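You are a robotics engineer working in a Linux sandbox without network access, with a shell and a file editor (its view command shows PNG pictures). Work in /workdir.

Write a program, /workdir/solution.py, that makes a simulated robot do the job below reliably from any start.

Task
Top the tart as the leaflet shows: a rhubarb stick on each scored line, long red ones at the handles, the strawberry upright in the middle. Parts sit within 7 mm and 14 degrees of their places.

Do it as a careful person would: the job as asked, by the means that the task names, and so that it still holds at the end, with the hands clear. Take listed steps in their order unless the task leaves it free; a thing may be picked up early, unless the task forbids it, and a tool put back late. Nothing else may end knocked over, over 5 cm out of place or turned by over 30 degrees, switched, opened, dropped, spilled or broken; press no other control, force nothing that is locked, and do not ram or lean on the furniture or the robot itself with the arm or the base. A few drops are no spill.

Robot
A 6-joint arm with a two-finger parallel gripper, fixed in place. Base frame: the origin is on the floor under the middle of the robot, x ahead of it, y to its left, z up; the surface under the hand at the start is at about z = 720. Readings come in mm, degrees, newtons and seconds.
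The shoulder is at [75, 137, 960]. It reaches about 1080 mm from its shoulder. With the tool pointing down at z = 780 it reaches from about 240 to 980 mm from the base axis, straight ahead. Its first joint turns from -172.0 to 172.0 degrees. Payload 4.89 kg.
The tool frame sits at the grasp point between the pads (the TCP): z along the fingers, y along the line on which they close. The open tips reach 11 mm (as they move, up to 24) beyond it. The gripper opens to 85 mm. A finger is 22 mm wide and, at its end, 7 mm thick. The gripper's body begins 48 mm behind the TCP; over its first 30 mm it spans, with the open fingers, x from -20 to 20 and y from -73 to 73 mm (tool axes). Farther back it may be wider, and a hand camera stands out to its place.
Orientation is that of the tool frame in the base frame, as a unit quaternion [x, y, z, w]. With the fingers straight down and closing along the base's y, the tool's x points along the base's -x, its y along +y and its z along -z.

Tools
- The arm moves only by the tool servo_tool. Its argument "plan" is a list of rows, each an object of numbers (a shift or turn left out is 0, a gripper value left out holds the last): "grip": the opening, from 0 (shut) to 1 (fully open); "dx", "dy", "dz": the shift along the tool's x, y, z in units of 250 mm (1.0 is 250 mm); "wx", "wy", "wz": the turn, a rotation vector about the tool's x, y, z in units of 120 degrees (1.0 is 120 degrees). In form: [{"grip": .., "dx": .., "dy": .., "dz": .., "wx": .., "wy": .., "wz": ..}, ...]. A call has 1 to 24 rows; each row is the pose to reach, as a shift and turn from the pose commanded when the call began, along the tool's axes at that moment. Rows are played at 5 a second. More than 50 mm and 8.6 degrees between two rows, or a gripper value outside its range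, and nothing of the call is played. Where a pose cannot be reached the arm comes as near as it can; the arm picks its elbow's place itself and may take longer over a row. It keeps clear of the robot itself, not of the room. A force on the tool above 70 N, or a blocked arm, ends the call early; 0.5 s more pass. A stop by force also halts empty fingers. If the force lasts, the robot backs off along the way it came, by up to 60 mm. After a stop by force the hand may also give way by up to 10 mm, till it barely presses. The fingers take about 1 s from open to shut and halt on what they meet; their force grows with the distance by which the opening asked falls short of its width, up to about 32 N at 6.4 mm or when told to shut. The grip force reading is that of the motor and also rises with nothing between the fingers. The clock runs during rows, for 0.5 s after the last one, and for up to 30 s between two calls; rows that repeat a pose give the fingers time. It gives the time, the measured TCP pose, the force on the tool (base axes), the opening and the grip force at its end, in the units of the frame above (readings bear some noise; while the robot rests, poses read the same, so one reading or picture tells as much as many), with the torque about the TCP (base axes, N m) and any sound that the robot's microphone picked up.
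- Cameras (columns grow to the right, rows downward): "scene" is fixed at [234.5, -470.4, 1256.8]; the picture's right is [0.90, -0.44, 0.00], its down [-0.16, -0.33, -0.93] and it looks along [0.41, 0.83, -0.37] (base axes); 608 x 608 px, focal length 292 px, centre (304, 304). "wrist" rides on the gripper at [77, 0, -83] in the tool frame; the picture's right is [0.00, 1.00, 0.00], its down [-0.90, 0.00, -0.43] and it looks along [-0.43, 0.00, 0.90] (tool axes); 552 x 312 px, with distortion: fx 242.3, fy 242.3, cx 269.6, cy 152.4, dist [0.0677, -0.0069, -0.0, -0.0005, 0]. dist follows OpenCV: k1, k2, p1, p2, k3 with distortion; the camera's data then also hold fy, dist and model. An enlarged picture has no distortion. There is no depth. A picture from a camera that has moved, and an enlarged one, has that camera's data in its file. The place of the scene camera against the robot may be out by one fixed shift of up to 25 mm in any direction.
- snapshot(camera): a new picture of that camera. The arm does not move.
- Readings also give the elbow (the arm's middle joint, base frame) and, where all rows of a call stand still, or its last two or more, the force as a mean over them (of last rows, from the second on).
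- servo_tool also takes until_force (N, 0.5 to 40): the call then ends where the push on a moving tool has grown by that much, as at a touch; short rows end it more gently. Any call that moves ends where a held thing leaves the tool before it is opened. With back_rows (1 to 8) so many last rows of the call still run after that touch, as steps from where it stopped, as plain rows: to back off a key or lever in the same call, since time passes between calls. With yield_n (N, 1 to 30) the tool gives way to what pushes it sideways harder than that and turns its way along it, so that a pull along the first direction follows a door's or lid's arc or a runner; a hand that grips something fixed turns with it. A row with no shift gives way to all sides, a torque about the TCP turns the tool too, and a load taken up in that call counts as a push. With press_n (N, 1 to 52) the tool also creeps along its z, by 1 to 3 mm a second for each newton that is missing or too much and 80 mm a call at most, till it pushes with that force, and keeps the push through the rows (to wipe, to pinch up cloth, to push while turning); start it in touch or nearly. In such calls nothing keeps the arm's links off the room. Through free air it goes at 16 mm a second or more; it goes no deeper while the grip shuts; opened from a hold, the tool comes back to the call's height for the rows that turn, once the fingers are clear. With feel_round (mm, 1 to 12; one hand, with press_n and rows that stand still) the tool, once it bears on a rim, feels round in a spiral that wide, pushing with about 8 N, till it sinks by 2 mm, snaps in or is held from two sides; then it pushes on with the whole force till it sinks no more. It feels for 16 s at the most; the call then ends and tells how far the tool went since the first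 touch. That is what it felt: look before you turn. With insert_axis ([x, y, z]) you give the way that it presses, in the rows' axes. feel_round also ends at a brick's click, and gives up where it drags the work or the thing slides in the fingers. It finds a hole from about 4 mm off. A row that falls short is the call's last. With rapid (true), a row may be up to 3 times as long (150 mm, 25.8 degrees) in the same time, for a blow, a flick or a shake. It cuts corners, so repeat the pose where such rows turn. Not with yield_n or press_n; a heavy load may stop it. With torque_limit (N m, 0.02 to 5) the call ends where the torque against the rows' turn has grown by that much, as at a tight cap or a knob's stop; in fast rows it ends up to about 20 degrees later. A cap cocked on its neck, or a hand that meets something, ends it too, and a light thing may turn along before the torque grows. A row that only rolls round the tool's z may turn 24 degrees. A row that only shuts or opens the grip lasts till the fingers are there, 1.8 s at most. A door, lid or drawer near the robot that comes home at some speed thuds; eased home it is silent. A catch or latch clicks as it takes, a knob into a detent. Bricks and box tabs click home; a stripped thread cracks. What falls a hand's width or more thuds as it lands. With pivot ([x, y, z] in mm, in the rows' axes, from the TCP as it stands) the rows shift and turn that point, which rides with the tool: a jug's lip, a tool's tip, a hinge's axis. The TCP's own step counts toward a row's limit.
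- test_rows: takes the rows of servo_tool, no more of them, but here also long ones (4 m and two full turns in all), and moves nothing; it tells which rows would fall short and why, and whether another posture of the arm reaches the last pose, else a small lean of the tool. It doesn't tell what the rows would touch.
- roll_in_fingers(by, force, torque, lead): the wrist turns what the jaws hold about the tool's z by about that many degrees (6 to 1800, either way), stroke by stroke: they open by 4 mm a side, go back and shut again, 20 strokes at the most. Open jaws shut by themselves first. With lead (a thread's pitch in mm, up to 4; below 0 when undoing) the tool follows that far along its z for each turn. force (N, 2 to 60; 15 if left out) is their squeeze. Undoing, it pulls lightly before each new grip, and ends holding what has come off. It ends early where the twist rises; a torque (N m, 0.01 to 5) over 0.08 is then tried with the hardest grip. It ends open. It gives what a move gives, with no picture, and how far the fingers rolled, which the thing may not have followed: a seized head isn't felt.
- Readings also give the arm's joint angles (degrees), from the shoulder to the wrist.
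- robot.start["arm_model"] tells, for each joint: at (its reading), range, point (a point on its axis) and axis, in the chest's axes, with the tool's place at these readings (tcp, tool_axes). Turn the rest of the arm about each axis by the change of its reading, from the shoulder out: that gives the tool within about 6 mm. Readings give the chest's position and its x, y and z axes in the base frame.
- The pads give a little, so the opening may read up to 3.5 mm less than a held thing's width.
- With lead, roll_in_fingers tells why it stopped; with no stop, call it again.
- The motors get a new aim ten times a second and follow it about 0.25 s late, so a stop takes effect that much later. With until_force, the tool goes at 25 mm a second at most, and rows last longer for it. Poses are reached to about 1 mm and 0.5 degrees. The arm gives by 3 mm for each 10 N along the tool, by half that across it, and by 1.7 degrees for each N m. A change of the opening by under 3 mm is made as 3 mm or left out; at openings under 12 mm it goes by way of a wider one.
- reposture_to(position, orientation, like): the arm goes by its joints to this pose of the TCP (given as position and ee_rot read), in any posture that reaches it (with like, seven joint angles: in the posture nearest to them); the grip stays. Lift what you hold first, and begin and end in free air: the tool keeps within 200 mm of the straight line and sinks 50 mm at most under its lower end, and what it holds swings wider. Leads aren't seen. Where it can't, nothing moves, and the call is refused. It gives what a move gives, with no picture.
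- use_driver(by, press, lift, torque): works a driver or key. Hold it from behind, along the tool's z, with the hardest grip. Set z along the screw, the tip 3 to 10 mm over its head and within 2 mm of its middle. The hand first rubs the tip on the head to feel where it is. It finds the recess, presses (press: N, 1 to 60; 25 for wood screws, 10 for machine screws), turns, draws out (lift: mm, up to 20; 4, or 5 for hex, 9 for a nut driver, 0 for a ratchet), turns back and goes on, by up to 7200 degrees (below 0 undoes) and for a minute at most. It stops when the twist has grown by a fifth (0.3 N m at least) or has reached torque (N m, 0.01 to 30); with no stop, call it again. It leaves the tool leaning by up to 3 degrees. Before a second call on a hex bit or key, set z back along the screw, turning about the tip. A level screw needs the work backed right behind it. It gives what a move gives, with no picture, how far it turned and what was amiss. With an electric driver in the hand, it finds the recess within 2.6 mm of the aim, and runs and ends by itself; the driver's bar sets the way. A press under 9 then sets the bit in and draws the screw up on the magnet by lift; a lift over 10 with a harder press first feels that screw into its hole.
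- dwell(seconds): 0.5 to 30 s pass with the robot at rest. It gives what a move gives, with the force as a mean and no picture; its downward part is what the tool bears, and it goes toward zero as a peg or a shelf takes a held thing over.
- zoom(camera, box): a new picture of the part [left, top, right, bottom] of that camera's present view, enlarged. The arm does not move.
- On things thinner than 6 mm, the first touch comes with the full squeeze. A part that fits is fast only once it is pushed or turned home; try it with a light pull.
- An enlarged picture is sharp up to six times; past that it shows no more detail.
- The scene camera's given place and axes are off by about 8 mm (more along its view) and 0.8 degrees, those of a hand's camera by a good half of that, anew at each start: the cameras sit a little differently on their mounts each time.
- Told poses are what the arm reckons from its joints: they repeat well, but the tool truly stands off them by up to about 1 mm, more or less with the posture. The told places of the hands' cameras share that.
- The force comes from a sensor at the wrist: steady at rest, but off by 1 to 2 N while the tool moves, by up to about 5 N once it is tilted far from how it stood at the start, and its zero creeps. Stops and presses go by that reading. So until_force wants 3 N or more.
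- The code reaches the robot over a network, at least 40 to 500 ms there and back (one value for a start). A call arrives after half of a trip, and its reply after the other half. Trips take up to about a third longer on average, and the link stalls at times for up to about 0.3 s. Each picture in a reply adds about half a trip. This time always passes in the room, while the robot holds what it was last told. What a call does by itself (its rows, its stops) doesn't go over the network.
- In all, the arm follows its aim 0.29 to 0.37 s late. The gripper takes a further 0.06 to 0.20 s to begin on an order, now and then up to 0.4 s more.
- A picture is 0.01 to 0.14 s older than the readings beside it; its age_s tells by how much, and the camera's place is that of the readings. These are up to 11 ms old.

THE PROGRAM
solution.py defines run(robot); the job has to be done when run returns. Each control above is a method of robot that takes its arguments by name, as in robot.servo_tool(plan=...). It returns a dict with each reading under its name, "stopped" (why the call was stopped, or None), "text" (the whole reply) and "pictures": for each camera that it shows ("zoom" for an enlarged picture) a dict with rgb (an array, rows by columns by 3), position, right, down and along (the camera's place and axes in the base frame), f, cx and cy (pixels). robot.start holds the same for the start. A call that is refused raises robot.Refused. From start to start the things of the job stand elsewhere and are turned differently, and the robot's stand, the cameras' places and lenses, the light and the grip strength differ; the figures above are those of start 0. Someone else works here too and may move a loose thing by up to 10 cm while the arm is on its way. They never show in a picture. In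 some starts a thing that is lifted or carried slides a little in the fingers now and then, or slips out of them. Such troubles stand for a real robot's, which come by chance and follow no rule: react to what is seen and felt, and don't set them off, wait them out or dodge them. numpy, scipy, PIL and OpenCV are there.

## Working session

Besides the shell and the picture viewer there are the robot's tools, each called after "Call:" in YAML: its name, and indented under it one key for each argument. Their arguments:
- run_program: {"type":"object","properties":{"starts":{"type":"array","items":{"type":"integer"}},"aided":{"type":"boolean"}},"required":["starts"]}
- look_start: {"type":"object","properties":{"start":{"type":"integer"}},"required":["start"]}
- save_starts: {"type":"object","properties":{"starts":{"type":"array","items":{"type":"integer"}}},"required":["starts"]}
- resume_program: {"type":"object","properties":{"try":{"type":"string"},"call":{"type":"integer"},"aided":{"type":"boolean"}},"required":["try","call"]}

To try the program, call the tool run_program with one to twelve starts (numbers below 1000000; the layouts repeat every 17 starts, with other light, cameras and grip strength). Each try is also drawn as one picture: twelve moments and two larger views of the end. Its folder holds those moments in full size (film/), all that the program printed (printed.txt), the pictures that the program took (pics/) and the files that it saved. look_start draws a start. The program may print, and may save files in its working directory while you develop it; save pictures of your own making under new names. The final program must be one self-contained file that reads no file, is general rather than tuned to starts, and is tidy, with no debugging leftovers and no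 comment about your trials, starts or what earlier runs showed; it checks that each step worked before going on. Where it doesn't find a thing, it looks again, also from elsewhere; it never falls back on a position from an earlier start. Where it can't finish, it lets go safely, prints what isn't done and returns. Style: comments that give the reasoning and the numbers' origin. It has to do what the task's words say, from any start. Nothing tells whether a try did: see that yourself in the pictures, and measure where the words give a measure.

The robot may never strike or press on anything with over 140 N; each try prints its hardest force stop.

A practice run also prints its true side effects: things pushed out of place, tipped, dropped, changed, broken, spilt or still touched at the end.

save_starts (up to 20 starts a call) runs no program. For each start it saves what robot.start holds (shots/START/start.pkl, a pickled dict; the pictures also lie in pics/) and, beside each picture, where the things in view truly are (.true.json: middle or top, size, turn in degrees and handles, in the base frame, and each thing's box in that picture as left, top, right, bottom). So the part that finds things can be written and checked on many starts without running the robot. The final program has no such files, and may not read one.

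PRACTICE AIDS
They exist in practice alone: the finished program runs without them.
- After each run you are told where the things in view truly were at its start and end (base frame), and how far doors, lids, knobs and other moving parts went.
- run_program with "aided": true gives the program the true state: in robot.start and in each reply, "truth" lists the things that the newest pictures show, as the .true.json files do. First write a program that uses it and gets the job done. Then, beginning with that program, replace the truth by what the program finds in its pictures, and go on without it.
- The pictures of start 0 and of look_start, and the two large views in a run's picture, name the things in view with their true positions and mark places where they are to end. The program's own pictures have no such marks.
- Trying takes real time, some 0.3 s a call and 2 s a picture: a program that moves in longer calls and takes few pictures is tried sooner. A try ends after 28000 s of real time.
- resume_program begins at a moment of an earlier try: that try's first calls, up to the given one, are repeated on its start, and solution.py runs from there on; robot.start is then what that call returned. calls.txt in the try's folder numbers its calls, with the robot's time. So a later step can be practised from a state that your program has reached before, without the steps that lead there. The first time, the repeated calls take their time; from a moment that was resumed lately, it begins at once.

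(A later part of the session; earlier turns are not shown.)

```bash
cd /workdir && cat src/70_job.py
```

```text
# --------------------------------------------------------------------------- the job

class Stuck(Exception):
    """The job can't be carried on."""


class Slot:
    """Where one part belongs."""

    def __init__(self, tart, kind, angle, radius):
        self.kind, self.angle = kind, angle
        self.pose = resting(kind, turn(UP, angle) @ tart.axes, tart.apply(radius * heading(angle)))
        self.part = None
        self.tries = self.misses = 0

    def __str__(self):
        return "the strawberry" if self.kind == "strawberry" else f"the {self.kind} stick {self.angle} degrees from the handle"

    def error(self, pose):
        """How far a part in this pose is from its place: mm and degrees."""
        off = self.pose.inverse() * pose
        twist = 0 if self.kind == "strawberry" else wrap(bearing(off.axes[:, 0]), 180)
        return np.linalg.norm(off.p), np.hypot(twist, angle_between(off.axes[:, 2], UP))

    def accept(self, part):
        """Counts the part as placed if it lies well within the 7 mm and 14 degrees allowed. At
        first the limit is the 4 mm gap to its neighbours; after two misses it is eased."""
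        mm, degrees = self.error(part.pose)
        share = 0.5 if self.misses < 2 else 0.75
        if part.kind == self.kind and mm < 7 * share and degrees < 14 * share:
            self.part, part.placed = part, True
        return part.placed


def leaflet_slots(tart):
    """In the leaflet's order. The radii are the middles of the scored lines; 0 degrees is at a handle."""
    rings = (("pink", 30, 37.0), ("red", 0, 82.5), ("green", 30, 82.5))
    return [Slot(tart, "strawberry", 0, 0)] + [Slot(tart, kind, first + 60 * k, radius)
                                               for kind, first, radius in rings for k in range(6)]


class Job:
    def __init__(self, robot):
        self.robot = robot
        self.arm = Arm(robot)
        self.eye = Eye(self.arm)
        self.world = None
        self.facing = 0.0               # the bearing across the table
        self.slots = []
        self.vain_searches = dict.fromkeys(CORNERS, 0)
        self.held = None                # the part in the hand and its grip

    # ---- getting about

    def go(self, pose, opening=None):
        """Travels to `pose`, with the held part or else ending with that opening, and feels its
        way where there is little room. Returns whether it got there."""
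        arm, part, load = self.arm, None, None
        if self.held:
            part, grip = self.held
            load = grip.in_hand.apply(CORNERS[part.kind])
        planner = Planner(arm, self.world, part)
        narrow, wide = sorted([arm.opening, arm.opening if self.held else opening])
        # The fingers move on the way, unless one of its ends has too little room for that.
        tight = wide - narrow > 3 and min(planner.room(end, wide) for end in (arm.aim, pose)) < 2
        legs = planner.route(pose, narrow if tight else wide, load)
        if legs is None:
            log('  no route to', pose.p)
            return False
        if tight:
            arm.set_opening(narrow)
        for cramped, group in groupby(legs, key=lambda leg: leg[1]):
            path = [pose for poses, _ in group for pose in poses]
            log('  cramped', len(path)) if cramped else None
            if not arm.play(path, None if tight else opening, **({"until_force": 8} if cramped else {})):
                log('  travel stopped', arm.pose.p, arm.reading['force'])
                return False
        if tight:
            arm.set_opening(opening)
        return True

    def go_above(self, point, distance, opening=0.0, turn_by=0):
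        """Aims the camera at `point` from as straight above as reach and room allow."""
        planner, routes = Planner(self.arm, self.world), 0
        inward = unit((self.world.tart.p - point) * [1, 1, 0])
        choices = product((0, 50, 100), (15, 5, -5, -15), (1, 0.8), (0, -35, 35))
        for shift, pitch, scale, more in sorted(choices, key=lambda c: c[0] / 4 - c[1] - 60 * c[2] + abs(c[3]) / 2):
            pose = self.eye.aimed_at(point + shift * inward, scale * distance, self.facing + turn_by + more, pitch)
            if routes < 4 and planner.room(pose, opening) == 3:
                routes += 1
                if self.go(pose, opening):
                    return True
        return False

    # ---- the first look round

    def tart_guesses(self):
        """Where the tart may be: where a camera sees something like it, or else amid the green sticks,
        which lie on both sides of it. The arm may hide it, so both cameras look again once that has moved."""
        below = np.r_[self.arm.shoulder[:2], NOMINAL_TABLE + FILLING_DEPTH]
        grid = level_grid(below, 900, 5, below[2])
        in_reach = np.linalg.norm(grid - below, axis=-1) < 900
        for _ in range(2):
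            for view in (View(self.robot.snapshot(camera="scene")["pictures"]["scene"]), self.eye.look()):
                yield from tart_candidates(view, below, 1100)[:1]
                green = grid[in_reach & (view.sample(view.clear * skin(view, "green"), grid) > 0)]
                if len(green):
                    yield green.mean(0)

    def grope(self, pose):
        """Goes to `pose` with no map: up first, over all that stands on the table, and feeling for walls."""
        arm = self.arm
        path = arm.through([arm.aim.at_height(max(arm.aim.p[2], pose.p[2] - 20)), pose])
        # Such a call also ends where the robot is in its own way. A plain one slides past that.
        if not arm.play(path, 0, until_force=12) and not arm.reading["stopped"]:
            arm.move(pose, opening=0, step=6, step_angle=3)

    def find_tart(self):
        """Looks at each guess from above till one proves to be the tart, and maps the table round it."""
        arm, eye = self.arm, self.eye
        open_air = np.vstack([arm.shoulder + ring(200, 0), arm.pose.p])       # the shoulder sweeps that ring

        def look_at(point):
            poses = [eye.aimed_at(point, 420, arm.azimuth(point), pitch) for pitch in (12, 4, -4, -12, -20)]
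            for pose in [pose for pose in poses if arm.wrist(pose)[1]][:1]:
                self.grope(pose)
            view = eye.look()
            return view, next(iter(tart_candidates(view, point, 450)), None)

        for guess in self.tart_guesses():
            view, centre = look_at(guess)
            if centre is not None and np.linalg.norm(centre - guess) > 80:
                view, centre = look_at(centre)
            if centre is not None and self.survey(view, centre, np.vstack([open_air, arm.wrist(arm.pose)[0][0] + ring(100, 0)])):
                return
        raise Stuck("the tart was not found")

    def survey_points(self, shift=0):
        """Two rows along the table, before and behind the boards' middles."""
        across, along = heading(self.facing), heading(self.facing + 90)
        return [self.world.tart.p + a * across + (b + shift) * along
                for a, b in ((-150, 0), (-170, 210), (70, 200), (90, 0), (60, -240), (-90, -430), (-170, -220))]

    def survey(self, view, centre, open_air):
        """Maps the table, then measures the camera's mounting and the tart's frame. Returns
        False if what lies at `centre` isn't a scored tart."""
        arm, eye = self.arm, self.eye
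        filling = level_grid(centre, 60, 3, centre[2])
        clear = view.sample(view.clear, filling) > 0.99
        eye.cast = [np.median(view.sample(view.colour[i], filling)[clear]) - FILLING_COLOUR[i] for i in (0, 1)]
        views = [view.corrected(None, eye.cast)]
        self.world = World(Pose(centre, np.eye(3)), open_air).add(views, with_parts=False)
        self.facing = self.world.facing(arm.azimuth(centre))
        for number, point in enumerate(self.survey_points()):
            if self.go_above(point, 360):
                views.append(eye.look())
            if number in (0, 3, 6):                   # each new map frees the way to the next views
                self.world = World(self.world.tart, open_air).add(views, with_parts=False)

        # Turned views tell the camera's shift across, leaning ones its shift along its sight.
        planner, close = Planner(arm, self.world), []
        for further in (0, 40):
            for turn_by, distance, pitch in ((-95, 250, 15), (-80, 190, -15), (0, 200, -15),
                                             (60, 190, -15), (80, 250, 15), (0, 260, 15)):
                poses = [eye.aimed_at(centre, distance + further + more, self.facing + turn_by, share * pitch)
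                         for more, share in ((0, 1), (30, 1), (30, 0.5), (60, 0))]
                pose = next((pose for pose in poses if planner.room(pose, FULL_OPENING) == 3), None)
                if pose and self.go(pose, FULL_OPENING):
                    close.append(eye.look())
            found = calibrate(close[-6:], centre) if len(close) > 2 else None
            if found and found[2] < 0.8:
                fix, centre[2], _ = found
                views, close = ([view.corrected(fix, eye.cast) for view in group] for group in (views, close))
                frames = filter(None, (read_scored_lines(view, centre) for view in close[::-1]))
                tart = next(filter(None, (turned_to_handles(frame, views + close) for frame in frames)), None)
                if tart:
                    eye.fix = fix
                    self.world = World(tart, open_air).add(views)
                    self.slots = leaflet_slots(tart)
                    log('calibrated', fix[:3], np.degrees(fix[3:]).round(2).tolist(), round(found[2], 2), len(views), len(close), 'tart', tart.p, round(bearing(tart.axes[:, 0]), 1))
                    log('parts', {k: sum(p.kind == k for p in self.world.parts) for k in CORNERS})
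                    _keep_world(self.world)
                    return True
        return False

    def look_round(self, point, turn_by=0):
        """Brings the parts round `point` up to date. The picture also mends the map, whose gaps
        may be why a part was missed or seemed out of reach."""
        if self.go_above(point, 310, turn_by=turn_by):
            view = self.eye.look()
            self.world.add([view], with_parts=False).observe(view)

    def search(self, kind):
        """Looks over the table again, each time from other places, till a part of that kind turns up."""
        ways = ((0, 0), (70, 45), (-70, -45))
        if self.vain_searches[kind] < len(ways):
            log('search', kind)
            shift, turn_by = ways[self.vain_searches[kind]]
            self.vain_searches[kind] += 1
            for point in self.survey_points(shift):
                self.look_round(point, turn_by)
                if any(part.kind == kind and not part.placed and not part.failures for part in self.world.parts):
                    return

    # ---- taking a part

    def side_view(self, part, yaw, opening, earlier=()):
        """A close picture of the part from about 30 degrees to one side of a camera that looks
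        towards `yaw`, and from another side than the `earlier` ones; or None."""
        planner, choices, routes = Planner(self.arm, self.world, part), [], 0
        for turn_by, pitch, side, height in product((0, -45, 45, -90, 90, 180), (0, -20, 20), (1, -1), (170, 220)):
            sight = side * 0.55 * heading(yaw + turn_by + 90) + np.tan(np.radians(pitch - 11)) * heading(yaw + turn_by)
            camera = part.pose.p + height * (UP + sight)
            rays = np.linspace(part.corners + 3 * UP, camera, 50)
            hidden = (self.world.read(planner.maps[0], rays) > rays[..., 2] + 1).any(0).mean()
            alike = sum(max(0, 25 - angle_between(UP + sight, view.position - part.pose.p)) for view in earlier)
            cost = (0.01 * abs(turn_by) + 0.03 * abs(pitch) + 0.01 * height + 8 * hidden + 0.2 * alike
                    + 0.002 * np.linalg.norm(camera - self.world.tart.p))
            choices.append((cost, self.eye.tool_pose(camera, yaw + turn_by, pitch)))
        for _, pose in sorted(choices, key=lambda choice: choice[0]):
            if (routes < 4 and planner.room(pose, opening) == 3
                    and in_full_view(self.eye.view_from(pose, opening), part.kind, part.pose)):
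                routes += 1
                if self.go(pose, opening):
                    return self.eye.close_up(part.surroundings(32))
        return None

    def measure(self, part, views):
        """Fits the part to its close pictures. Returns False if they don't all show it in one place."""
        score, pose, certainty = self.world.fit(part, views)
        log('  fit', part.kind, len(views), round(score, 2), _desc(pose), _truth(Part(part.kind, pose)), 'cert', round(certainty, 1), 'cover', [round(float(cover(view, part.kind, pose)), 2) for view in views])
        # A true fit has over half of its outline on an edge. Half of it may be hidden, but not all.
        found = score > 0.42 and all(cover(view, part.kind, pose) > 0.35 for view in views)
        if found:
            part.pose, part.certainty = pose, certainty
        return found

    def approach(self, part, slot):
        """Looks at the part from at least two sides and ends above it. Returns the plan, or None if
        the part isn't as it was thought to be, can't be taken, or proves to lie in `slot` already."""
        def new_plan():
            return Planner(self.arm, self.world, part).plan(slot.pose if slot else None)

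        kind, plan = part.kind, new_plan()
        yaw = self.arm.swing_and_roll(plan.grip.tool)[1] if plan else self.facing
        views = [self.side_view(part, yaw, plan.grip.opening if plan else 30)]
        if not views[0]:
            return None
        self.world.observe(views[0])
        if part not in self.world.parts or part.kind != kind:
            log('  gone or other kind')
            return None
        self.measure(part, views)
        for _ in range(7):
            plan, view = new_plan(), None
            # Odds of e^5 are 150 to 1. A part that seems impossible to take is looked at again, too.
            if len(views) < 4 and (not plan or len(views) > 1 and part.certainty < 5):
                view = self.side_view(part, yaw, plan.grip.opening if plan else 30, views)
            if not view:
                if not plan:
                    log('  no plan')
                    return None
                off = self.arm.aim.inverse() * plan.grip.above
                if len(views) > 1 and np.linalg.norm(off.p) < 14 and angle_of(off.axes) < 12:
                    return None if slot and slot.accept(part) else plan
                if not self.go(plan.grip.above, plan.grip.opening):
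                    log('  no way there')
                    part.failed_grips.append(plan.grip.tool.axes)
                    continue
                view = self.eye.close_up(part.surroundings(14))
            views.append(view)
            if not self.measure(part, views) or slot and part.certainty > 5 and slot.accept(part):
                return None
        return None

    def holds(self):
        """Whether the part that was gripped is still in the hand."""
        (part, grip), arm = self.held, self.arm
        if abs(arm.opening - grip.width) > 3.5:
            return False
        # The motor reads up to 0.3 N on nothing, which is too near the light grip on the strawberry.
        return (arm.reading["grip_force"] > 0.7 or part.kind == "strawberry"
                and cover(self.eye.look(), part.kind, arm.pose * grip.in_hand) > 0.6)

    def pinch(self):
        """Closes lightly on the strawberry. Asked for a millimetre under its width, the jaws may
        press with 20 N and crush it, so they close in by fifths of a millimetre till they press
        with ten times its weight. They obey no change under 3 mm, so each step starts wider."""
        arm, asked = self.arm, BERRY_WIDTH + 1
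        for _ in range(22):
            arm.set_opening(asked + 3.3)
            arm.set_opening(asked)
            log('  berry', round(asked, 1), arm.opening, arm.reading['grip_force'])
            if arm.reading["grip_force"] >= 0.8:
                return
            asked = max(asked - 0.2, arm.opening - 1)

    def take(self, part, grip):
        """Closes on the part and lifts it a little. Returns whether it is in the hand."""
        arm, back = self.arm, grip.above.p - grip.tool.p
        if abs(arm.opening - grip.opening) > 2:
            arm.set_opening(grip.opening)
        free = np.array(arm.reading["force"])
        touched = arm.feel([(grip.tool.shifted(0.7 * back), 5), (grip.tool, 4)], 5)
        if touched and np.linalg.norm(arm.reading["force"] - free) < 2:     # it only brushed something
            touched = arm.feel([(grip.tool, 2)], 4)
        if np.linalg.norm(arm.pose.p - grip.tool.p) > (2.5 if touched else 4):
            log('  blocked on the way down', arm.pose.p - grip.tool.p, arm.reading['force'])
            arm.move(arm.aim.shifted(back), step=15)
            return False
        if part.kind == "strawberry":
            self.pinch()
        else:
            arm.set_opening(grip.width - 5)
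        log('  gripped', arm.opening, arm.reading['grip_force'], 'width', round(grip.width, 1), arm.reading['force'], 'off', arm.pose.p - grip.tool.p)
        self.held = (part, grip)
        if self.holds() and arm.move(arm.aim.shifted(0.35 * back), step=10) and self.holds():
            return True
        self.held = None
        arm.set_opening(grip.opening)
        arm.move(arm.aim.shifted(back), step=15)
        return False

    # ---- setting it down

    def seen_in_hand(self, part, in_hand):
        """The part's pose in the tool frame, from a picture. The pads fix its place across them and
        two of its turns, but it can slide between them. They hide a stick's sides, not its ends."""
        part.pose = self.arm.pose * in_hand
        view = self.eye.close_up(part.surroundings(14))
        tool = self.arm.pose            # as of the picture
        part.pose = tool * in_hand
        score, pose = fit_outline([view], part.kind, part.pose, (5, 0.3, 0.6, 0.2, 0.8, 0.2), tool.axes, ends_only=True)
        seen = tool.inverse() * pose
        log('  in hand', round(score, 2), seen.p - in_hand.p, Rotation.from_matrix(seen.axes @ in_hand.axes.T).as_rotvec(degrees=True), _truth(part, tool))
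        return Pose(seen.p * [1, 0, 1], in_hand.axes) if score > 0.3 else in_hand

    def lower(self, tool):
        """Lowers the held part till it touches. Returns how far above `tool` that was."""
        arm = self.arm
        arm.feel([(tool.shifted(25 * UP), 5), (tool.shifted(5 * UP), 3.5), (tool.shifted(-3.5 * UP), 0.9)], 3)
        if arm.pose.p[2] > tool.p[2] + 2:               # the force reading may have been noise
            arm.feel([(tool.shifted(-3.5 * UP), 1.0)], 3)
        log('  touch', arm.pose.p - tool.p)
        return arm.pose.p[2] - tool.p[2]

    def release(self):
        (_, grip), self.held = self.held, None
        self.arm.set_opening(min(grip.opening, grip.width + 8))
        self.arm.move(self.arm.aim.shifted((STAND_OFF + 6) * UP), step=15)

    def set_down(self, part, plan):
        """Carries the held part to its goal and lets go of it there. Returns whether that worked."""
        in_hand = plan.grip.in_hand
        above = (plan.goal * in_hand.inverse()).shifted(STAND_OFF * UP)
        arrived = any(self.holds() and self.go(above) for _ in range(2))
        for _ in range(2):
            if not arrived or not self.holds():
                break
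            in_hand = self.seen_in_hand(part, in_hand)
            # Touching down much too early means that it has met a neighbour or the crust.
            if self.lower(plan.goal * in_hand.inverse()) < 8:
                part.pose, part.failed_grips = plan.goal, []
                self.release()
                return True
            self.arm.move(above, step=15)
        self.put_aside()
        return False

    def put_aside(self):
        """Gets rid of any part in the hand as gently as it can: on a free spot, or else where the hand is."""
        if not self.held or not self.holds():
            self.held = None
            return
        arm, (part, grip) = self.arm, self.held
        log('  put aside')
        for spot in self.world.free_spots(part):
            tool = resting(part.kind, arm.aim.axes @ grip.in_hand.axes, spot) * grip.in_hand.inverse()
            if self.go(tool.shifted(STAND_OFF * UP)):
                break
        below = (arm.aim * grip.in_hand).apply(CORNERS[part.kind])[:, 2].min() - self.world.level(arm.aim.p)
        arm.feel([(arm.aim.shifted(-(below + 3) * UP), 2.5)], 3)
        self.release()

    # ---- checking

    def check(self, slot, part, view):
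        """Marks the part as placed if the picture shows it in the slot, and as loose if not."""
        if part.placed:                 # it can't have rolled over without leaving its place
            score, pose = fit_outline([view], part.kind, part.pose, FLAT)
        else:
            score, pose, _ = self.world.fit(part, [view])
        log('  check', slot.kind, slot.angle, round(score, 2), 'off', np.array(slot.error(pose)), _truth(Part(part.kind, pose)))
        slot.part, part.placed = None, False
        if score > 0.45:
            part.pose = pose
            slot.accept(part)
        slot.misses += not part.placed
        return part.placed

    def inspect(self):
        """Checks every placed part from above and looks for strays. Returns whether all still lie well."""
        unchecked, well = [slot for slot in self.slots if slot.part], True
        log('inspect')
        for turn_by in (0, 90, -90):
            if not self.go_above(self.world.tart.p, 270, FULL_OPENING, turn_by):
                continue
            whole = self.eye.look()
            visible = [slot for slot in unchecked if in_full_view(whole, slot.kind, slot.pose)]
            while visible:
                view = self.eye.close_up(visible[-1].part.surroundings(45))
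                for slot in {visible[-1], *(slot for slot in visible if in_full_view(view, slot.kind, slot.pose))}:
                    well &= self.check(slot, slot.part, view)
                    visible.remove(slot)
                    unchecked.remove(slot)
            self.world.observe(whole)
            if not unchecked:
                break
        return well

    # ---- the work

    def on_tart(self, point, margin=0):
        return self.world.read(self.world.radius, point) < CRUST_RADII[1] + margin

    def choose(self, slot):
        """The part to move next for this slot: one that has strayed onto the tart, else the best of
        the right kind, or a neighbour that hems that one in. None if it is time to search."""
        loose = [part for part in self.world.parts if not part.placed]
        strays = [part for part in loose if part.failures < 3 and self.on_tart(part.pose.p)]
        wanted = [part for part in loose if part.kind == slot.kind]
        part = min(strays or wanted, default=None,
                   key=lambda part: 200 * part.failures - 300 * part.quality + np.linalg.norm(part.pose.p - slot.pose.p))
        if part and part.failures and not Planner(self.arm, self.world, part).plan(slot.pose if part in wanted else None):
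            near = [other for other in loose if other is not part and other.failures < 2
                    and np.linalg.norm(other.pose.p - part.pose.p) < 70]
            part = min(near, key=lambda other: np.linalg.norm(other.pose.p - part.pose.p), default=part)
        return None if part and part.failures > 1 and slot.tries % 3 == 0 else part

    def work_on(self, slot):
        """One move towards filling the slot."""
        part = self.choose(slot)
        if part is None:
            self.search(slot.kind)
            return
        log('slot', slot.kind, slot.angle, 'try', slot.tries, 'part', part.kind, part.pose.p, round(float(part.quality), 2))
        if part.kind != slot.kind:
            # One that has been nudged on the tart goes back; one that hems another in is only moved.
            empty = [other for other in self.slots if other.kind == part.kind and not other.part and self.on_tart(part.pose.p)]
            slot = min(empty, key=lambda other: np.linalg.norm(other.pose.p - part.pose.p), default=None)
        plan = self.approach(part, slot)
        if part.placed:
            log('  in place already')
            return
        log('  plan', 'final' if plan.final else 'stage', round(plan.cost, 1), 'w', round(plan.grip.width), round(plan.grip.opening), 'lean', round(angle_between(plan.grip.tool.axes[:, 2], -UP)), 'in hand', plan.grip.in_hand.p, 'goal', _desc(plan.goal)) if plan else None
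        if not plan or not self.take(part, plan.grip):
            part.failures += 1
            part.failed_grips += [plan.grip.tool.axes] if plan else []
            mishap = part.pose.p
        elif not self.set_down(part, plan):
            log('  lost at', self.arm.pose.p, self.arm.opening)
            self.world.parts.remove(part)
            mishap = self.arm.pose.at_height(self.world.table_z).p
        elif plan.final and not self.check(slot, part, self.eye.close_up(part.surroundings(14))):
            mishap = slot.pose.p
        else:
            return
        # Something has moved or fallen. On the tart it may have pushed other parts.
        if self.on_tart(mishap, 20):
            self.inspect()
        else:
            self.look_round(mishap)

    def run(self):
        self.find_tart()
        for _ in range(3):
            while slot := next((slot for slot in self.slots if not slot.part and slot.tries < 10), None):
                slot.tries += 1
                self.work_on(slot)
            self.inspect()
            loose = {part.kind for part in self.world.parts if not part.placed}
            again = [slot for slot in self.slots if not slot.part and (slot.kind in loose or slot.tries < 10)]
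            if not again:
                return
            for slot in again:
                slot.tries = 4


def run(robot):
    job = Job(robot)
    try:
        job.run()
    except (Stuck, robot.Refused) as trouble:
        print("Stopped:", trouble)
        with suppress(robot.Refused):
            job.put_aside()
    missing = [str(slot) for slot in job.slots if not slot.part] if job.slots else ["everything"]
    print("Not done: " + "; ".join(missing) if missing else "The tart is topped.")
```

```bash
cd /workdir && cat src/30_tart.py
```

```text
# --------------------------------------------------------------------------- the tart

FILLING_DEPTH = 22.0      # the filling's top above the table
FILLING_COLOUR = (0.16, 0.50)
CRUST_RADII, CRUST_HEIGHT = (111.0, 129.0), 12.0       # height above the filling
TEXTURE_CELL = 0.5


def table_pixels(view):
    """The table is the only large thing that is bluer than grey."""
    a, b, _ = view.colour
    return view.clear & (a + b < 0.02) & (b < 0.14)


def white_pixels(view):
    """The warm white of the boards and the dish."""
    a, b, _ = view.colour
    return view.clear & (a + b >= 0.02) & (np.abs(a - 0.06) < 0.11) & (b < 0.27)


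def masked_blur(image, mask, sigma):
    mask = mask.astype(np.float32)
    return cv2.GaussianBlur(image * mask, (0, 0), sigma) / (cv2.GaussianBlur(mask, (0, 0), sigma) + 1e-3)


def tart_candidates(view, centre, half):
    """Places level with `centre`, and up to `half` mm to each side of it, that look like an
    even yellow disc with a cool-coloured ring round it; best first."""
    cell = 5
    grid = level_grid(centre, half, cell, centre[2])
    a, b = view.sample(view.colour[0], grid), view.sample(view.colour[1], grid)
    seen = view.sample(view.clear, grid) > 0.99
    yellow = b - 0.7 * np.abs(a - FILLING_COLOUR[0])
    radius = np.linalg.norm(level_grid((0, 0), 180, cell, 0), axis=-1)

    def mean(image, area):
        kernel = area.astype(np.float32) / area.sum()
        total, share = (cv2.filter2D(np.float32(i), -1, kernel, borderType=cv2.BORDER_CONSTANT)
                        for i in (image * seen, seen))
        return total / np.maximum(share, 0.3), share

    inside, share = mean(yellow, radius < 95)
    spread = np.sqrt(np.maximum(mean(yellow ** 2, radius < 95)[0] - inside ** 2, 0))
    around = mean(a + b, (radius > 145) & (radius < 175))[0]
    score = np.where(share > 0.5, inside - spread - 0.6 * around, -9)
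    places = []
    while score.max() > 0.2 and len(places) < 3:
        places.append(grid.reshape(-1, 3)[score.argmax()])
        score[np.linalg.norm(grid - places[-1], axis=-1) < 150] = -9
    return places


def filling_texture(view, points):
    """The filling's fine pattern (bubbles, scored lines) at `points`, and where filling is seen."""
    a, b, brightness = view.colour
    filling = view.clear & (b > 0.35) & (a > -0.03) & (a < 0.33) & (b > 1.7 * a)
    filling = cv2.morphologyEx(filling.astype(np.uint8), cv2.MORPH_CLOSE, np.ones((3, 3)))
    filling = cv2.erode(filling, np.ones((5, 5)))
    seen = view.sample(filling, points) > 0.99
    brightness = view.sample(brightness, points)
    fine = masked_blur(brightness, seen, 0.8) - masked_blur(brightness, seen, 3 / TEXTURE_CELL)
    return np.clip(fine, -0.08, 0.08) * seen, seen


def best_shift(image, patch):
    """Where `patch` fits best in the larger `image`: mm from the middle, and the correlation."""
    score = np.nan_to_num(cv2.matchTemplate(image, patch, cv2.TM_CCORR_NORMED))
    row, column = np.unravel_index(score[1:-1, 1:-1].argmax(), np.subtract(score.shape, 2))
    near = score[row:row + 3, column:column + 3]
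    peak = [index + 1 + np.clip((c - a) / max(2 * (2 * b - a - c), 1e-9), -1, 1)
            for index, (a, b, c) in ((column, near[1]), (row, near[:, 1]))]
    return (peak - (np.array(score.shape[::-1]) - 1) / 2) * TEXTURE_CELL, float(near[1, 1])


def calibrate(views, centre):
    """The hand camera's mounting error and the filling's height, such that the filling's
    pattern falls on the same places in all views. Returns (fix, z, rms in mm) or None."""
    x = np.r_[np.zeros(6), centre[2]]
    for search in (50, 8):                                   # cells, for the first and the second pass
        cams = [view.corrected(x[:6]) for view in views]
        grid = level_grid(centre, 130, TEXTURE_CELL, x[6])
        maps = [filling_texture(cam, grid) for cam in cams]
        pairs = []
        for i, j in combinations(range(len(cams)), 2):
            shift, _ = best_shift(np.pad(maps[j][0], search), maps[i][0])
            dx, dy = np.round(shift / TEXTURE_CELL).astype(int)
            here, there = [], []
            for row, column in product(range(100, 421, 40), repeat=2):
                a = np.s_[row - 30:row + 30, column - 30:column + 30]
                b = np.s_[row + dy - 40:row + dy + 40, column + dx - 40:column + dx + 40]
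                if min(maps[i][1][a].mean(), maps[j][1][b].mean()) > 0.85:
                    step, score = best_shift(maps[j][0][b], maps[i][0][a])
                    if score > 0.45:
                        here.append(grid[row, column])
                        there.append(grid[row + dy, column + dx] + np.r_[step, 0])
            if here:
                pairs.append((i, j, cams[i].project(here), cams[j].project(there)))
        if len({i for pair in pairs for i in pair[:2]}) < len(views):
            return None

        def misfit(x):
            cams = [view.corrected(x[:6]) for view in views]
            gaps = [(cams[i].on_plane(a, x[6]) - cams[j].on_plane(b, x[6]))[:, :2] for i, j, a, b in pairs]
            # The mounting is known to be off by some 5 mm and half a degree at most.
            return np.r_[np.concatenate(gaps).ravel(), x[:3] / 5, x[3:6] / 0.01]

        fit = least_squares(misfit, x, loss="soft_l1", f_scale=0.5, x_scale=[1, 1, 1, .003, .003, .003, 1])
        x = fit.x
    return x[:6], x[6], float(np.sqrt(np.mean(fit.fun[:-6] ** 2)))


def read_scored_lines(view, centre):
    """The tart's frame (origin in the middle, x along a short line) from its twelve lines, or None."""
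    grid = level_grid(centre, 140, TEXTURE_CELL, centre[2])
    darkness = -cv2.GaussianBlur(filling_texture(view, grid)[0], (0, 0), 1.0)
    # All twelve lines run from 57.5 to 107.5 mm; every second one has an inner line, 21 to 53 mm.
    spokes = [np.outer(np.arange(58, 106, 0.5), heading(30 * k)) for k in range(12)]
    spokes = np.vstack(spokes + [np.outer(np.arange(22, 52, 0.5), heading(30 + 60 * k)) for k in range(6)])

    def lines(angle):
        return (spokes @ turn(UP, angle).T)[:, :2]

    def contrast(x):
        cells = (lines(x[2]) + x[:2] + 140) / TEXTURE_CELL
        return ndimage.map_coordinates(darkness, cells.T[::-1], order=1).mean()

    trials = []
    for angle in np.arange(0, 60, 0.75):
        patch = np.zeros((441, 441), np.float32)
        patch[tuple(np.round(lines(angle) / TEXTURE_CELL + 220).astype(int).T[::-1])] = 1
        guess = np.r_[best_shift(darkness, patch)[0], angle]
        trials.append((contrast(guess), guess))
    score, guess = max(trials, key=lambda trial: trial[0])
    if score <= 1.25 * np.median([trial[0] for trial in trials]):
        return None
    x = minimize(lambda x: -contrast(x) / score, guess, method="Nelder-Mead",
                 options={"initial_simplex": guess + np.vstack([np.zeros(3), 0.4 * np.eye(3)])}).x
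    return Pose(centre + np.r_[x[:2], 0], turn(UP, x[2]))


def turned_to_handles(frame, views):
    """The frame with x on that short line which ends at the handles, or None if none does.
    They are white and stand out from 128 to 146 mm, a little above the filling."""
    radius, side = np.meshgrid(np.r_[-141:-131:2, 133:143:2], np.arange(-18, 19, 3))
    handles = np.stack([radius, side, np.full(radius.shape, 5)], -1)
    for angle in (0, 60, 120):
        turned = Pose(frame.p, turn(UP, angle) @ frame.axes)
        white, seen = np.sum([[view.sample(mask, turned.apply(handles)).sum() for mask in (white_pixels(view), view.clear)]
                              for view in views], 0)
        if white > 0.6 * seen:
            return turned
    return None


def filling_pattern(views, tart):
    """The pattern of the bare filling in the tart's own frame, by which it is known again."""
    points = tart.apply(level_grid((0, 0), CRUST_RADII[0], TEXTURE_CELL, 0))
    textures, seen = np.sum([filling_texture(view, points) for view in views], 0)
    return np.float32(textures / np.maximum(seen, 1))


def match_pattern(view, pattern, tart, reach, angles=(0,)):
    """The tart's frame, up to `reach` mm from `tart` and turned by one of `angles`, at which the
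    filling in the picture best fits its pattern. Returns their correlation as well."""
    def match(angle):
        frame = Pose(tart.p, turn(UP, angle) @ tart.axes)
        texture, seen = filling_texture(view, frame.apply(level_grid((0, 0), CRUST_RADII[0] + reach, TEXTURE_CELL, 0)))
        shift, score = best_shift(texture, pattern)
        share = np.clip(seen.sum() / np.count_nonzero(pattern), 0.005, 1)       # what is hidden doesn't count against it
        return Pose(frame.apply(np.r_[shift, 0]), frame.axes), score / np.sqrt(share)

    return max(map(match, angles), key=lambda found: found[1])
```

```bash
cd /workdir && cat src/25_hand.py src/27_eye.py src/40_parts.py
```

```text
# --------------------------------------------------------------------------- the hand's shape

CAMERA_IN_TOOL = np.array([77.0, 0.0, -83.0])


def finger_sections(opening):
    """Cross-sections (z, inner y, outer y, half thickness in x) of one finger with its
    links, from the tip back to the gripper's body."""
    tip, gap = tip_reach(opening), opening / 2
    knuckle = 64 + 9 * opening / FULL_OPENING
    return np.array([(tip, gap, gap + 7, 11), (tip - 9, gap, gap + 8, 11), (tip - 14, gap, gap + 13, 11),
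                     (tip - 38, gap, gap + 16, 12), (tip - 50, gap, gap + 31, 17),
                     (-48, 0.8 * gap, knuckle, 20), (-78, 0, knuckle, 20)])


def section_corners(section, side):
    z, inner, outer, half = section
    return np.array([(x, side * y, z) for x in (-half, half) for y in (inner, outer)])


def ring(radius, z, count=20):
    return np.array([radius * heading(a) + z * UP for a in np.arange(0, 360, 360 / count)])


@lru_cache(maxsize=None)
def hand_points(opening):
    """Points on the surface of the hand, in the tool frame. The fingers' shape is known best
    at their tips, so a margin that grows with the distance from there is added."""
    sections = finger_sections(opening)
    sections = sections + np.outer(sections[0, 0] - sections[:, 0], (0, 0, 0.08, 0.04))
    points = []
    for a, b in zip(sections, sections[1:]):
        for z, inner, outer, half in np.linspace(a, b, int((a[0] - b[0]) / 8) + 1, endpoint=False):
            ys = (inner, (inner + outer) / 2, outer)
            points += [(x, side * y, z) for x in np.linspace(-half, half, 5) for y in ys for side in (1, -1)]
    camera = CAMERA_IN_TOOL + 22 * np.array([unit(d) for d in product((-1, 0, 1), repeat=3)])
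    box = list(product((-40, -62), (-20, 0, 20), (-85, -110, -135)))       # opposite the camera
    body = [ring(40, z) for z in (-78, -100, -125)] + [ring(45, z) for z in (-150, -175, -200)]
    return np.vstack([points, camera, box, *body])


# The three housings of the wrist count as balls of this radius.
WRIST_BALL = 66 * np.array([unit(d) for d in product((-1, 0, 1), repeat=3)])


def finger_hulls(pose, opening):
    """The corners of the convex pieces of both fingers, as far as the camera sees them."""
    sections = finger_sections(opening)
    return [pose.apply(np.vstack([section_corners(a, side), section_corners(b, side)]))
            for a, b in zip(sections, sections[1:-1]) for side in (1, -1)]
class Eye:
    """The hand camera."""

    def __init__(self, arm):
        self.arm = arm
        self.fix, self.cast = None, (0, 0)
        self.first = arm.robot.start["pictures"]["wrist"]
        told = View(self.first)
        self.mount = arm.pose.inverse() * Pose(told.position, told.axes)

    def view_from(self, pose, opening):
        """The geometry of the picture that it would take at this tool pose."""
        camera = pose * self.mount
        picture = dict(self.first, position=camera.p, **dict(zip(("right", "down", "along"), camera.axes.T)))
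        return View(picture, finger_hulls(pose, opening), self.fix)

    def tool_pose(self, position, yaw, pitch):
        """The tool pose that puts the camera at `position`."""
        axes = tool_axes(yaw, pitch)
        return Pose(position - axes @ self.mount.p, axes)

    def aimed_at(self, point, distance, yaw, pitch):
        """The tool pose from which `point` lies 8 degrees above the picture's middle, clear of the fingers."""
        sight = tool_axes(yaw, pitch + 8) @ self.mount.axes[:, 2]
        return self.tool_pose(point - distance * sight, yaw, pitch)

    def _view(self, picture):
        told = View(picture)
        self.arm.rest_at(Pose(told.position, told.axes) * self.mount.inverse())
        return View(picture, finger_hulls(self.arm.pose, self.arm.opening), self.fix, self.cast)

    def look(self):
        return self._view(self.arm.robot.snapshot(camera="wrist")["pictures"]["wrist"])

    def close_up(self, points):
        """An enlarged picture that holds these points, as far as the camera sees them."""
        whole = self.view_from(self.arm.pose, self.arm.opening)
        pixels = whole.project(points)
        low, high = pixels.min(0), pixels.max(0)
        size = np.array([whole.width, whole.height])
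        half = size * np.clip(((high - low) / size).max(), 1 / 6, 1) / 2
        middle = np.clip((low + high) / 2, half, size - half)
        box = [int(round(v)) for v in np.r_[middle - half, middle + half]]
        return self._view(self.arm.robot.zoom(camera="wrist", box=box)["pictures"]["zoom"])
# --------------------------------------------------------------------------- the parts

# A stick's cross-section, measured on its cut end: (share of the half width, height in mm).
# The underside is flat; the back has four ribs and is a little lopsided.
SECTION = np.array([(0.94, -8.0), (1.015, -1.6), (0.875, 2.0), (0.89, 4.85), (0.62, 5.55), (0.555, 7.7), (0.2, 6.9),
                    (-0.365, 8.05), (-0.63, 5.75), (-0.79, 6.1), (-0.865, 2.6), (-0.995, 1.0), (-0.945, -8.0)])
# How often each of those corners shows as a line; the blunt ones are rounded off.
CREASES = np.array([0.9, 0.1, 0.35, 0.9, 0.45, 0.9, 0.15, 0.9, 0.9, 0.9, 0.4, 0.75, 0.9])
RESTING_ROLLS = (0, 87, 108, -177, -102)       # degrees; the faces of its hull that it can lie on
BERRY_FLANK = 115                              # degrees; how far a toppled strawberry is tipped


def stick_corners(length, width):
    """A prism along x: first the corners of one end, in order, then those of the other."""
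    return np.array([(end * length / 2, y * width / 2, z) for end in (1, -1) for y, z in SECTION])


def berry_corners():
    """It stands on its cut end, tip up. The profile is (radius, height)."""
    profile = [(9, 0), (12.4, 2.6), (13.8, 6), (14.1, 9.5), (13.3, 14.5), (11.1, 20), (7.6, 26), (4.4, 28.5), (1, 29.3)]
    return np.vstack([ring(radius, z - 14.5, 24) for radius, z in profile])


CORNERS = {"strawberry": berry_corners(), "pink": stick_corners(32, 15.8),
           "red": stick_corners(50, 18.5), "green": stick_corners(50, 18.5)}
SIZE = {kind: np.ptp(corners, axis=0) for kind, corners in CORNERS.items()}


class Part:
    """A stick or the strawberry. Its frame lies in its middle, x along a stick, z up."""

    def __init__(self, kind, pose, quality=0.0):
        self.kind, self.pose, self.quality = kind, pose, quality
        self.placed = False
        self.certainty = 0.0            # the log odds that it is rolled as its pose says
        self.failures = 0
        self.failed_grips = []          # the tool's axes

    @property
    def corners(self):
        return self.pose.apply(CORNERS[self.kind])

    def surroundings(self, mm):
        """Points that take in the part and so many mm round it."""
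        return np.vstack([self.corners + offset for offset in ring(mm, 0, 8)])

    def overlaps(self, other):
        """Whether the two share so much ground that they must be the same thing."""
        if np.linalg.norm(self.pose.p - other.pose.p) > 50:
            return False
        a, b = (cv2.convexHull(np.float32(part.corners[:, :2])) for part in (self, other))
        return cv2.intersectConvexConvex(a, b)[0] > 0.3 * min(cv2.contourArea(a), cv2.contourArea(b))


def redness(view):
    # Table, boards, wood and pastry all lie near a = b / 2; pink reads 0.45, red 1.2.
    return view.colour[0] - 0.5 * view.colour[1]


def skin(view, kind):
    """Positive on the skin of that kind of part; zero about half way through its blurred edge."""
    a, b, _ = view.colour
    if kind == "green":
        return np.minimum(b - 2.2 * a - 0.62, 2 * (b - 0.38))
    return redness(view) - (0.22 if kind == "pink" else 0.33)


def silhouette(view, kind, pose):
    """The corners on the part's outline in the picture, in order: in space and as pixels."""
    corners = pose.apply(CORNERS[kind])
    pixels = view.project(corners)
    order = cv2.convexHull(pixels.astype(np.float32), returnPoints=False).ravel()
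    return corners[order], pixels[order]


def in_full_view(view, kind, pose):
    pixels = np.round(silhouette(view, kind, pose)[1]).astype(int)
    if pixels.min() < 2 or (pixels >= [view.width - 2, view.height - 2]).any():
        return False
    return view.clear[pixels[:, 1], pixels[:, 0]].mean() > 0.8


def cover(view, kind, pose):
    """The share of the part's silhouette that shows its colour."""
    inside = np.zeros((view.height, view.width), np.uint8)
    cv2.fillConvexPoly(inside, np.round(silhouette(view, kind, pose)[1]).astype(np.int32), 1)
    return ((skin(view, kind) > 0) & (inside > 0)).sum() / max(inside.sum(), 1)


def best_template(view, mask, kind, point, reach):
    """The level pose within `reach` mm of `point` whose silhouette covers most of `mask`
    and has least of it in a 3 mm band around. Returns (score, pose)."""
    scale = view.f[0] / max((point - view.position) @ view.axes[:, 2], 30)     # pixels per mm
    shrink = 1.2 / scale
    half, slack = 52, int(1.2 * reach)
    corner = view.project(point) * shrink - half
    to_window = np.float32([[shrink, 0, slack - corner[0]], [0, shrink, slack - corner[1]]])
    window = cv2.warpAffine(mask.astype(np.float32), to_window, (2 * (half + slack),) * 2)
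    best = (-1.0, None)
    for yaw in [0] if kind == "strawberry" else range(0, 180, 12):
        pose = Pose(point, turn(UP, yaw))
        inside = np.zeros((2 * half, 2 * half), np.uint8)
        outline = (silhouette(view, kind, pose)[1] * shrink - corner) * 16
        cv2.fillConvexPoly(inside, np.round(outline).astype(np.int32), 1, shift=4)
        band = cv2.dilate(inside, disc(4)) - inside
        template = np.float32(inside / max(inside.sum(), 1) - 0.7 * band / max(band.sum(), 1))
        _, score, _, place = cv2.minMaxLoc(cv2.matchTemplate(window, template, cv2.TM_CCORR))
        if score > best[0]:
            pixel = view.project(point) + (np.array(place) - slack) / shrink
            best = (score, Pose(view.on_plane(pixel, point[2]), pose.axes))
    return best


def spot_parts(view, level, known):
    """Rough poses of the parts in a picture, other than the `known` ones. `level(point)` is
    the height of what they lie on."""
    def rub_out(mask, part, margin):
        outline = np.round(np.clip(silhouette(view, part.kind, part.pose)[1], -9999, 9999)).astype(np.int32)
        scale = view.f[0] / np.linalg.norm(part.pose.p - view.position)
        cv2.fillConvexPoly(mask, outline, 0)
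        cv2.polylines(mask, [outline], True, 0, int(2 * margin * scale) + 1)

    found = []
    for kinds in (("pink", "red", "strawberry"), ("green",)):
        mask = (skin(view, kinds[0]) > 0).astype(np.uint8)
        mask = cv2.morphologyEx(mask, cv2.MORPH_CLOSE, disc(1))
        for part in known:
            rub_out(mask, part, 1.5)
        left = mask.copy()
        for _ in range(40):
            # Start from the thickest spot left, so that parts that touch are taken one by one.
            depth = cv2.distanceTransform(left, cv2.DIST_L2, 3)
            _, thickest, _, pixel = cv2.minMaxLoc(depth)
            if thickest < 2.5:
                break
            point = view.on_plane(pixel, level(view.on_plane(pixel, level(view.position))) + 8)
            scale = view.f[0] / np.linalg.norm(point - view.position)
            core = np.zeros_like(mask)
            cv2.circle(core, pixel, int(thickest) + 1, 1, -1)
            trials = []
            if 3 < thickest / scale < 30:
                # Pink reads about 0.45 and red 1.2, or as little as 0.6 where it gleams.
                darkness = np.clip((np.percentile(redness(view)[core > 0], 70) - 0.55) / 0.35, 0, 1)
                for kind in kinds:
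                    centre = view.on_plane(pixel, point[2] - 8 + SIZE[kind][2] / 2)
                    score, pose = best_template(view, mask, kind, centre, SIZE[kind][0] / 2 - 4)
                    wrong_shade = {"green": 0, "pink": darkness}.get(kind, 1 - darkness)
                    trials.append(Part(kind, pose, score - 0.2 * wrong_shade))
            part = max(trials, key=lambda trial: trial.quality, default=None)
            left[core > 0] = 0
            if part and part.quality > 0.45:
                rub_out(left, part, 2.5)
                twin = any(np.linalg.norm(other.pose.p - part.pose.p) < 10 for other in found)
                if not twin and in_full_view(view, part.kind, part.pose):
                    found.append(part)
    return found


def skin_outline(view, kind, pose):
    """Points all round the skin as the camera sees it, the outward normal at each, and which of
    them lie on a stick's ends. A cut end is pale, so the skin stops at its near edge."""
    if kind == "strawberry":
        hull = silhouette(view, kind, pose)[0]
        runs = [(np.vstack([hull, hull[:1]]), 100, False)]
    else:
        eye = pose.inverse().apply(view.position)[1:]
        section = CORNERS[kind][:len(CORNERS[kind]) // 2]
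        rays = section[:, 1:] - eye
        angles = np.arctan2(rays @ [-eye[1], eye[0]], -rays @ eye)
        first, count = angles.argmin(), (angles.argmax() - angles.argmin()) % len(section) + 1
        near = np.roll(section, -first, 0)[:count]
        one, other = pose.apply(near), pose.apply(near[::-1] * [-1, 1, 1])
        runs = [(one, 22, True), ([one[-1], other[0]], 28, False), (other, 22, True), ([other[-1], one[0]], 28, False)]
    points, edges, at_end = [], [], []
    for corners, count, is_end in runs:
        steps = np.diff(corners, axis=0)
        lengths = np.r_[0, np.cumsum(np.linalg.norm(np.diff(view.project(corners), axis=0), axis=1) + 1e-6)]
        where = np.interp((np.arange(count) + 0.5) / count * lengths[-1], lengths, np.arange(len(lengths)))
        index = where.astype(int)
        points.append(np.asarray(corners)[index] + steps[index] * (where % 1)[:, None])
        edges.append(steps[index])
        at_end += [is_end] * count
    points = np.vstack(points)
    normals = np.cross(np.vstack(edges), points - view.position)
    normals /= np.linalg.norm(normals, axis=1, keepdims=True)
    return points, normals * np.sign(np.sum(normals * (points - points.mean(0)))), np.array(at_end)


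def outline_gaps(view, kind, pose, reach, ends_only=False):
    """Points of the model's outline, their normals, and how far along these (within `reach` mm)
    the skin ends in the picture; NaN where it doesn't."""
    points, normals, at_end = skin_outline(view, kind, pose)
    steps = np.linspace(-reach, reach, 41)
    profile = view.sample(closed_skin(view, kind), points[:, None] + normals[:, None] * steps[:, None])
    # A cut face that shows is tinted almost like skin.
    along = (np.vstack([points, view.position]) - pose.p) @ pose.axes[:, 0]
    profile[at_end & (along[:-1] * along[-1] > along[:-1] ** 2)] -= 0.15
    inner, outer = profile[:, :-1], profile[:, 1:]
    places = steps[:-1] + (steps[1] - steps[0]) * inner / np.maximum(inner - outer, 1e-6)
    places = np.where((inner > 0) & (outer < 0), places, np.inf)
    gaps = np.take_along_axis(places, np.abs(places).argmin(1)[:, None], 1)[:, 0]
    used = at_end if ends_only and at_end.any() else slice(None)
    return points[used], normals[used], np.where(np.isfinite(gaps), gaps, np.nan)[used]


@lru_cache(maxsize=8)
def closed_skin(view, kind):
    """Highlights and seeds leave holes in the skin, whose edges would draw the outline in."""
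    image = skin(view, kind)
    if kind == "strawberry":
        whole = ndimage.binary_fill_holes(image > 0)
    else:
        whole = cv2.morphologyEx((image > 0).astype(np.uint8), cv2.MORPH_CLOSE, disc(2)) > 0
    return np.where(whole & (image <= 0), np.float32(0.05), image)


FREE, FLAT = (20, 20, 20, 40, 40, 40), (20, 20, 0.03, 0.03, 0.03, 40)


def fit_outline(views, kind, start, leeway, frame=np.eye(3), ends_only=False):
    """Moves the part's model until its outline lies on the skin's edge in all views.

    `leeway` is how far it may be off `start`: mm along and degrees about the axes of `frame`.
    Returns the share of the outline that fits, and the pose."""
    prior = np.kron(np.eye(2), frame.T) / np.r_[leeway[:3], np.radians(leeway[3:])][:, None]
    pose = start
    for reach in (8, 7, 5, 5, 3.5, 3.5, 2.5, 2.5, 2, 1.5, 1.5, 1.5):
        off = np.r_[pose.p - start.p, Rotation.from_matrix(pose.axes @ start.axes.T).as_rotvec()]
        rows, wanted = [prior], [-prior @ off]
        for view in views:
            points, normals, gaps = outline_gaps(view, kind, pose, reach, ends_only)
            seen = np.isfinite(gaps)
            weight = 1 / np.hypot(1, gaps[seen] / (0.25 * reach))
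            rows.append(weight[:, None] * np.hstack([normals, np.cross(points - pose.p, normals)])[seen])
            wanted.append(weight * gaps[seen])
        step = np.linalg.lstsq(np.vstack(rows), np.concatenate(wanted), rcond=None)[0]
        pose = Pose(pose.p + step[:3], Rotation.from_rotvec(step[3:]).as_matrix() @ pose.axes)
    gaps = np.concatenate([outline_gaps(view, kind, pose, 1.5, ends_only)[2] for view in views])
    width = 0.8 if kind == "strawberry" else 0.5         # its rim gleams
    return float(np.nansum(np.exp(-0.5 * (gaps / width) ** 2)) / len(gaps)), pose


def resting(kind, axes, ground):
    """The pose of a part with these axes that lies on the point `ground`."""
    return Pose(ground - (CORNERS[kind] @ axes.T)[:, 2].min() * UP, axes)


def lengthwise_lines(view, kind, pose, across):
    """The lines that run along a stick in the picture: their places (mm along `across`, in
    the plane through its axis) and their steps in log brightness."""
    step = 0.1
    u, x = np.meshgrid(np.arange(-18, 18, step), np.linspace(-1, 1, 21) * (SIZE[kind][0] / 2 - 8))
    blur = max(0.13, 0.8 * np.linalg.norm(view.position - pose.p) / view.f[0]) / step
    profiles = []
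    for skew in np.radians(np.arange(-3, 3.1, 0.5)):     # the lines are sharpest when followed exactly
        points = pose.apply(np.dstack([x, (u + skew * x)[..., None] * across]))
        logs = np.log([view.sample(view.rgb[..., channel], points) + 10 for channel in range(3)])
        steps = ndimage.gaussian_filter1d(logs, blur, order=1) * blur * np.sqrt(2 * np.pi)
        steps *= view.sample(view.clear, points) > 0.99
        profiles.append(np.sqrt(np.mean(np.median(steps, 1) ** 2, 0)))
    peaks, found = find_peaks(max(profiles, key=np.linalg.norm), prominence=0.012, wlen=int(9 * blur) | 1)
    return u[0, peaks], found["prominences"]


def crease_evidence(view, kind, pose, rolls):
    """For a stick on the axis of `pose`, rolled by each of `rolls`: the log likelihood of the lines
    in the picture. An outline says little about which way up a stick lies, but its back shows
    sharp lines and its underside none."""
    eye = pose.inverse().apply(view.position)[1:]
    sight = -unit(eye)
    across = np.array([-sight[1], sight[0]])
    lines, contrast = lengthwise_lines(view, kind, pose, across)
    # Streaks in the skin change the brightness by up to 4 per cent, creases mostly by over 10.
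    odds = np.minimum(0.45 + (contrast / 0.033) ** 2.7, 150)
    shifts, spread = np.arange(-4, 4.01, 0.1), 0.22       # mm: the pose's error, and that of one line
    evidence = []
    for roll in rolls:
        rays = CORNERS[kind][:len(SECTION), 1:] @ turn(X_AXIS, roll)[1:, 1:].T - eye
        depth = rays @ sight
        place = rays @ across / depth * np.linalg.norm(eye)
        share = (place[:, None] - place) / (np.roll(place, -1) - place + 1e-9)
        behind = depth[:, None] - (depth + share * (np.roll(depth, -1) - depth))
        chance = CREASES * ~((share > 0) & (share < 1) & (behind > 0.1)).any(1)
        chance[[place.argmin(), place.argmax()]] = 0.9
        # Corners that fall close together make one line between them.
        weight = chance / np.maximum(np.exp(-0.5 * ((place[:, None] - place) / 0.45) ** 2) @ chance, 1e-3)
        gaps = (shifts[:, None] + place)[..., None] - lines
        met = np.exp(-0.5 * (gaps / spread) ** 2) @ odds / (spread * np.sqrt(2 * np.pi))
        evidence.append((np.log(1 - chance + chance * met) @ weight).max())
    return np.array(evidence)


def find_roll(views, kind, pose, uneven):
    """How a stick on the axis of `pose` is rolled. Returns the frame of that axis, the roll about
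    it, and the log odds against any quite different roll."""
    rolls = np.arange(-180, 180, 3)
    resting_there = np.abs(wrap(rolls[:, None] - RESTING_ROLLS)).min(1) < 5
    # Nine in ten lie right way up, and only an edge or a neighbour holds one at an odd roll.
    prior = 2.5 * (np.abs(rolls) < 30) - (1 if uneven else 4) * ~resting_there
    frames = []
    for along in (pose.axes[:, 0], -pose.axes[:, 0]):            # the section is lopsided
        side = unit(np.cross(UP, along))
        frames.append(Pose(pose.p, np.column_stack([along, side, np.cross(along, side)])))
    evidence = np.array([prior + sum(crease_evidence(view, kind, frame, rolls) for view in views) for frame in frames])
    end, best = np.unravel_index(evidence.argmax(), evidence.shape)
    different = np.abs(wrap(np.array([rolls, -rolls]) - rolls[best] * (1, -1)[end])) > 35
    return frames[end], rolls[best], evidence.max() - evidence[different].max()
```

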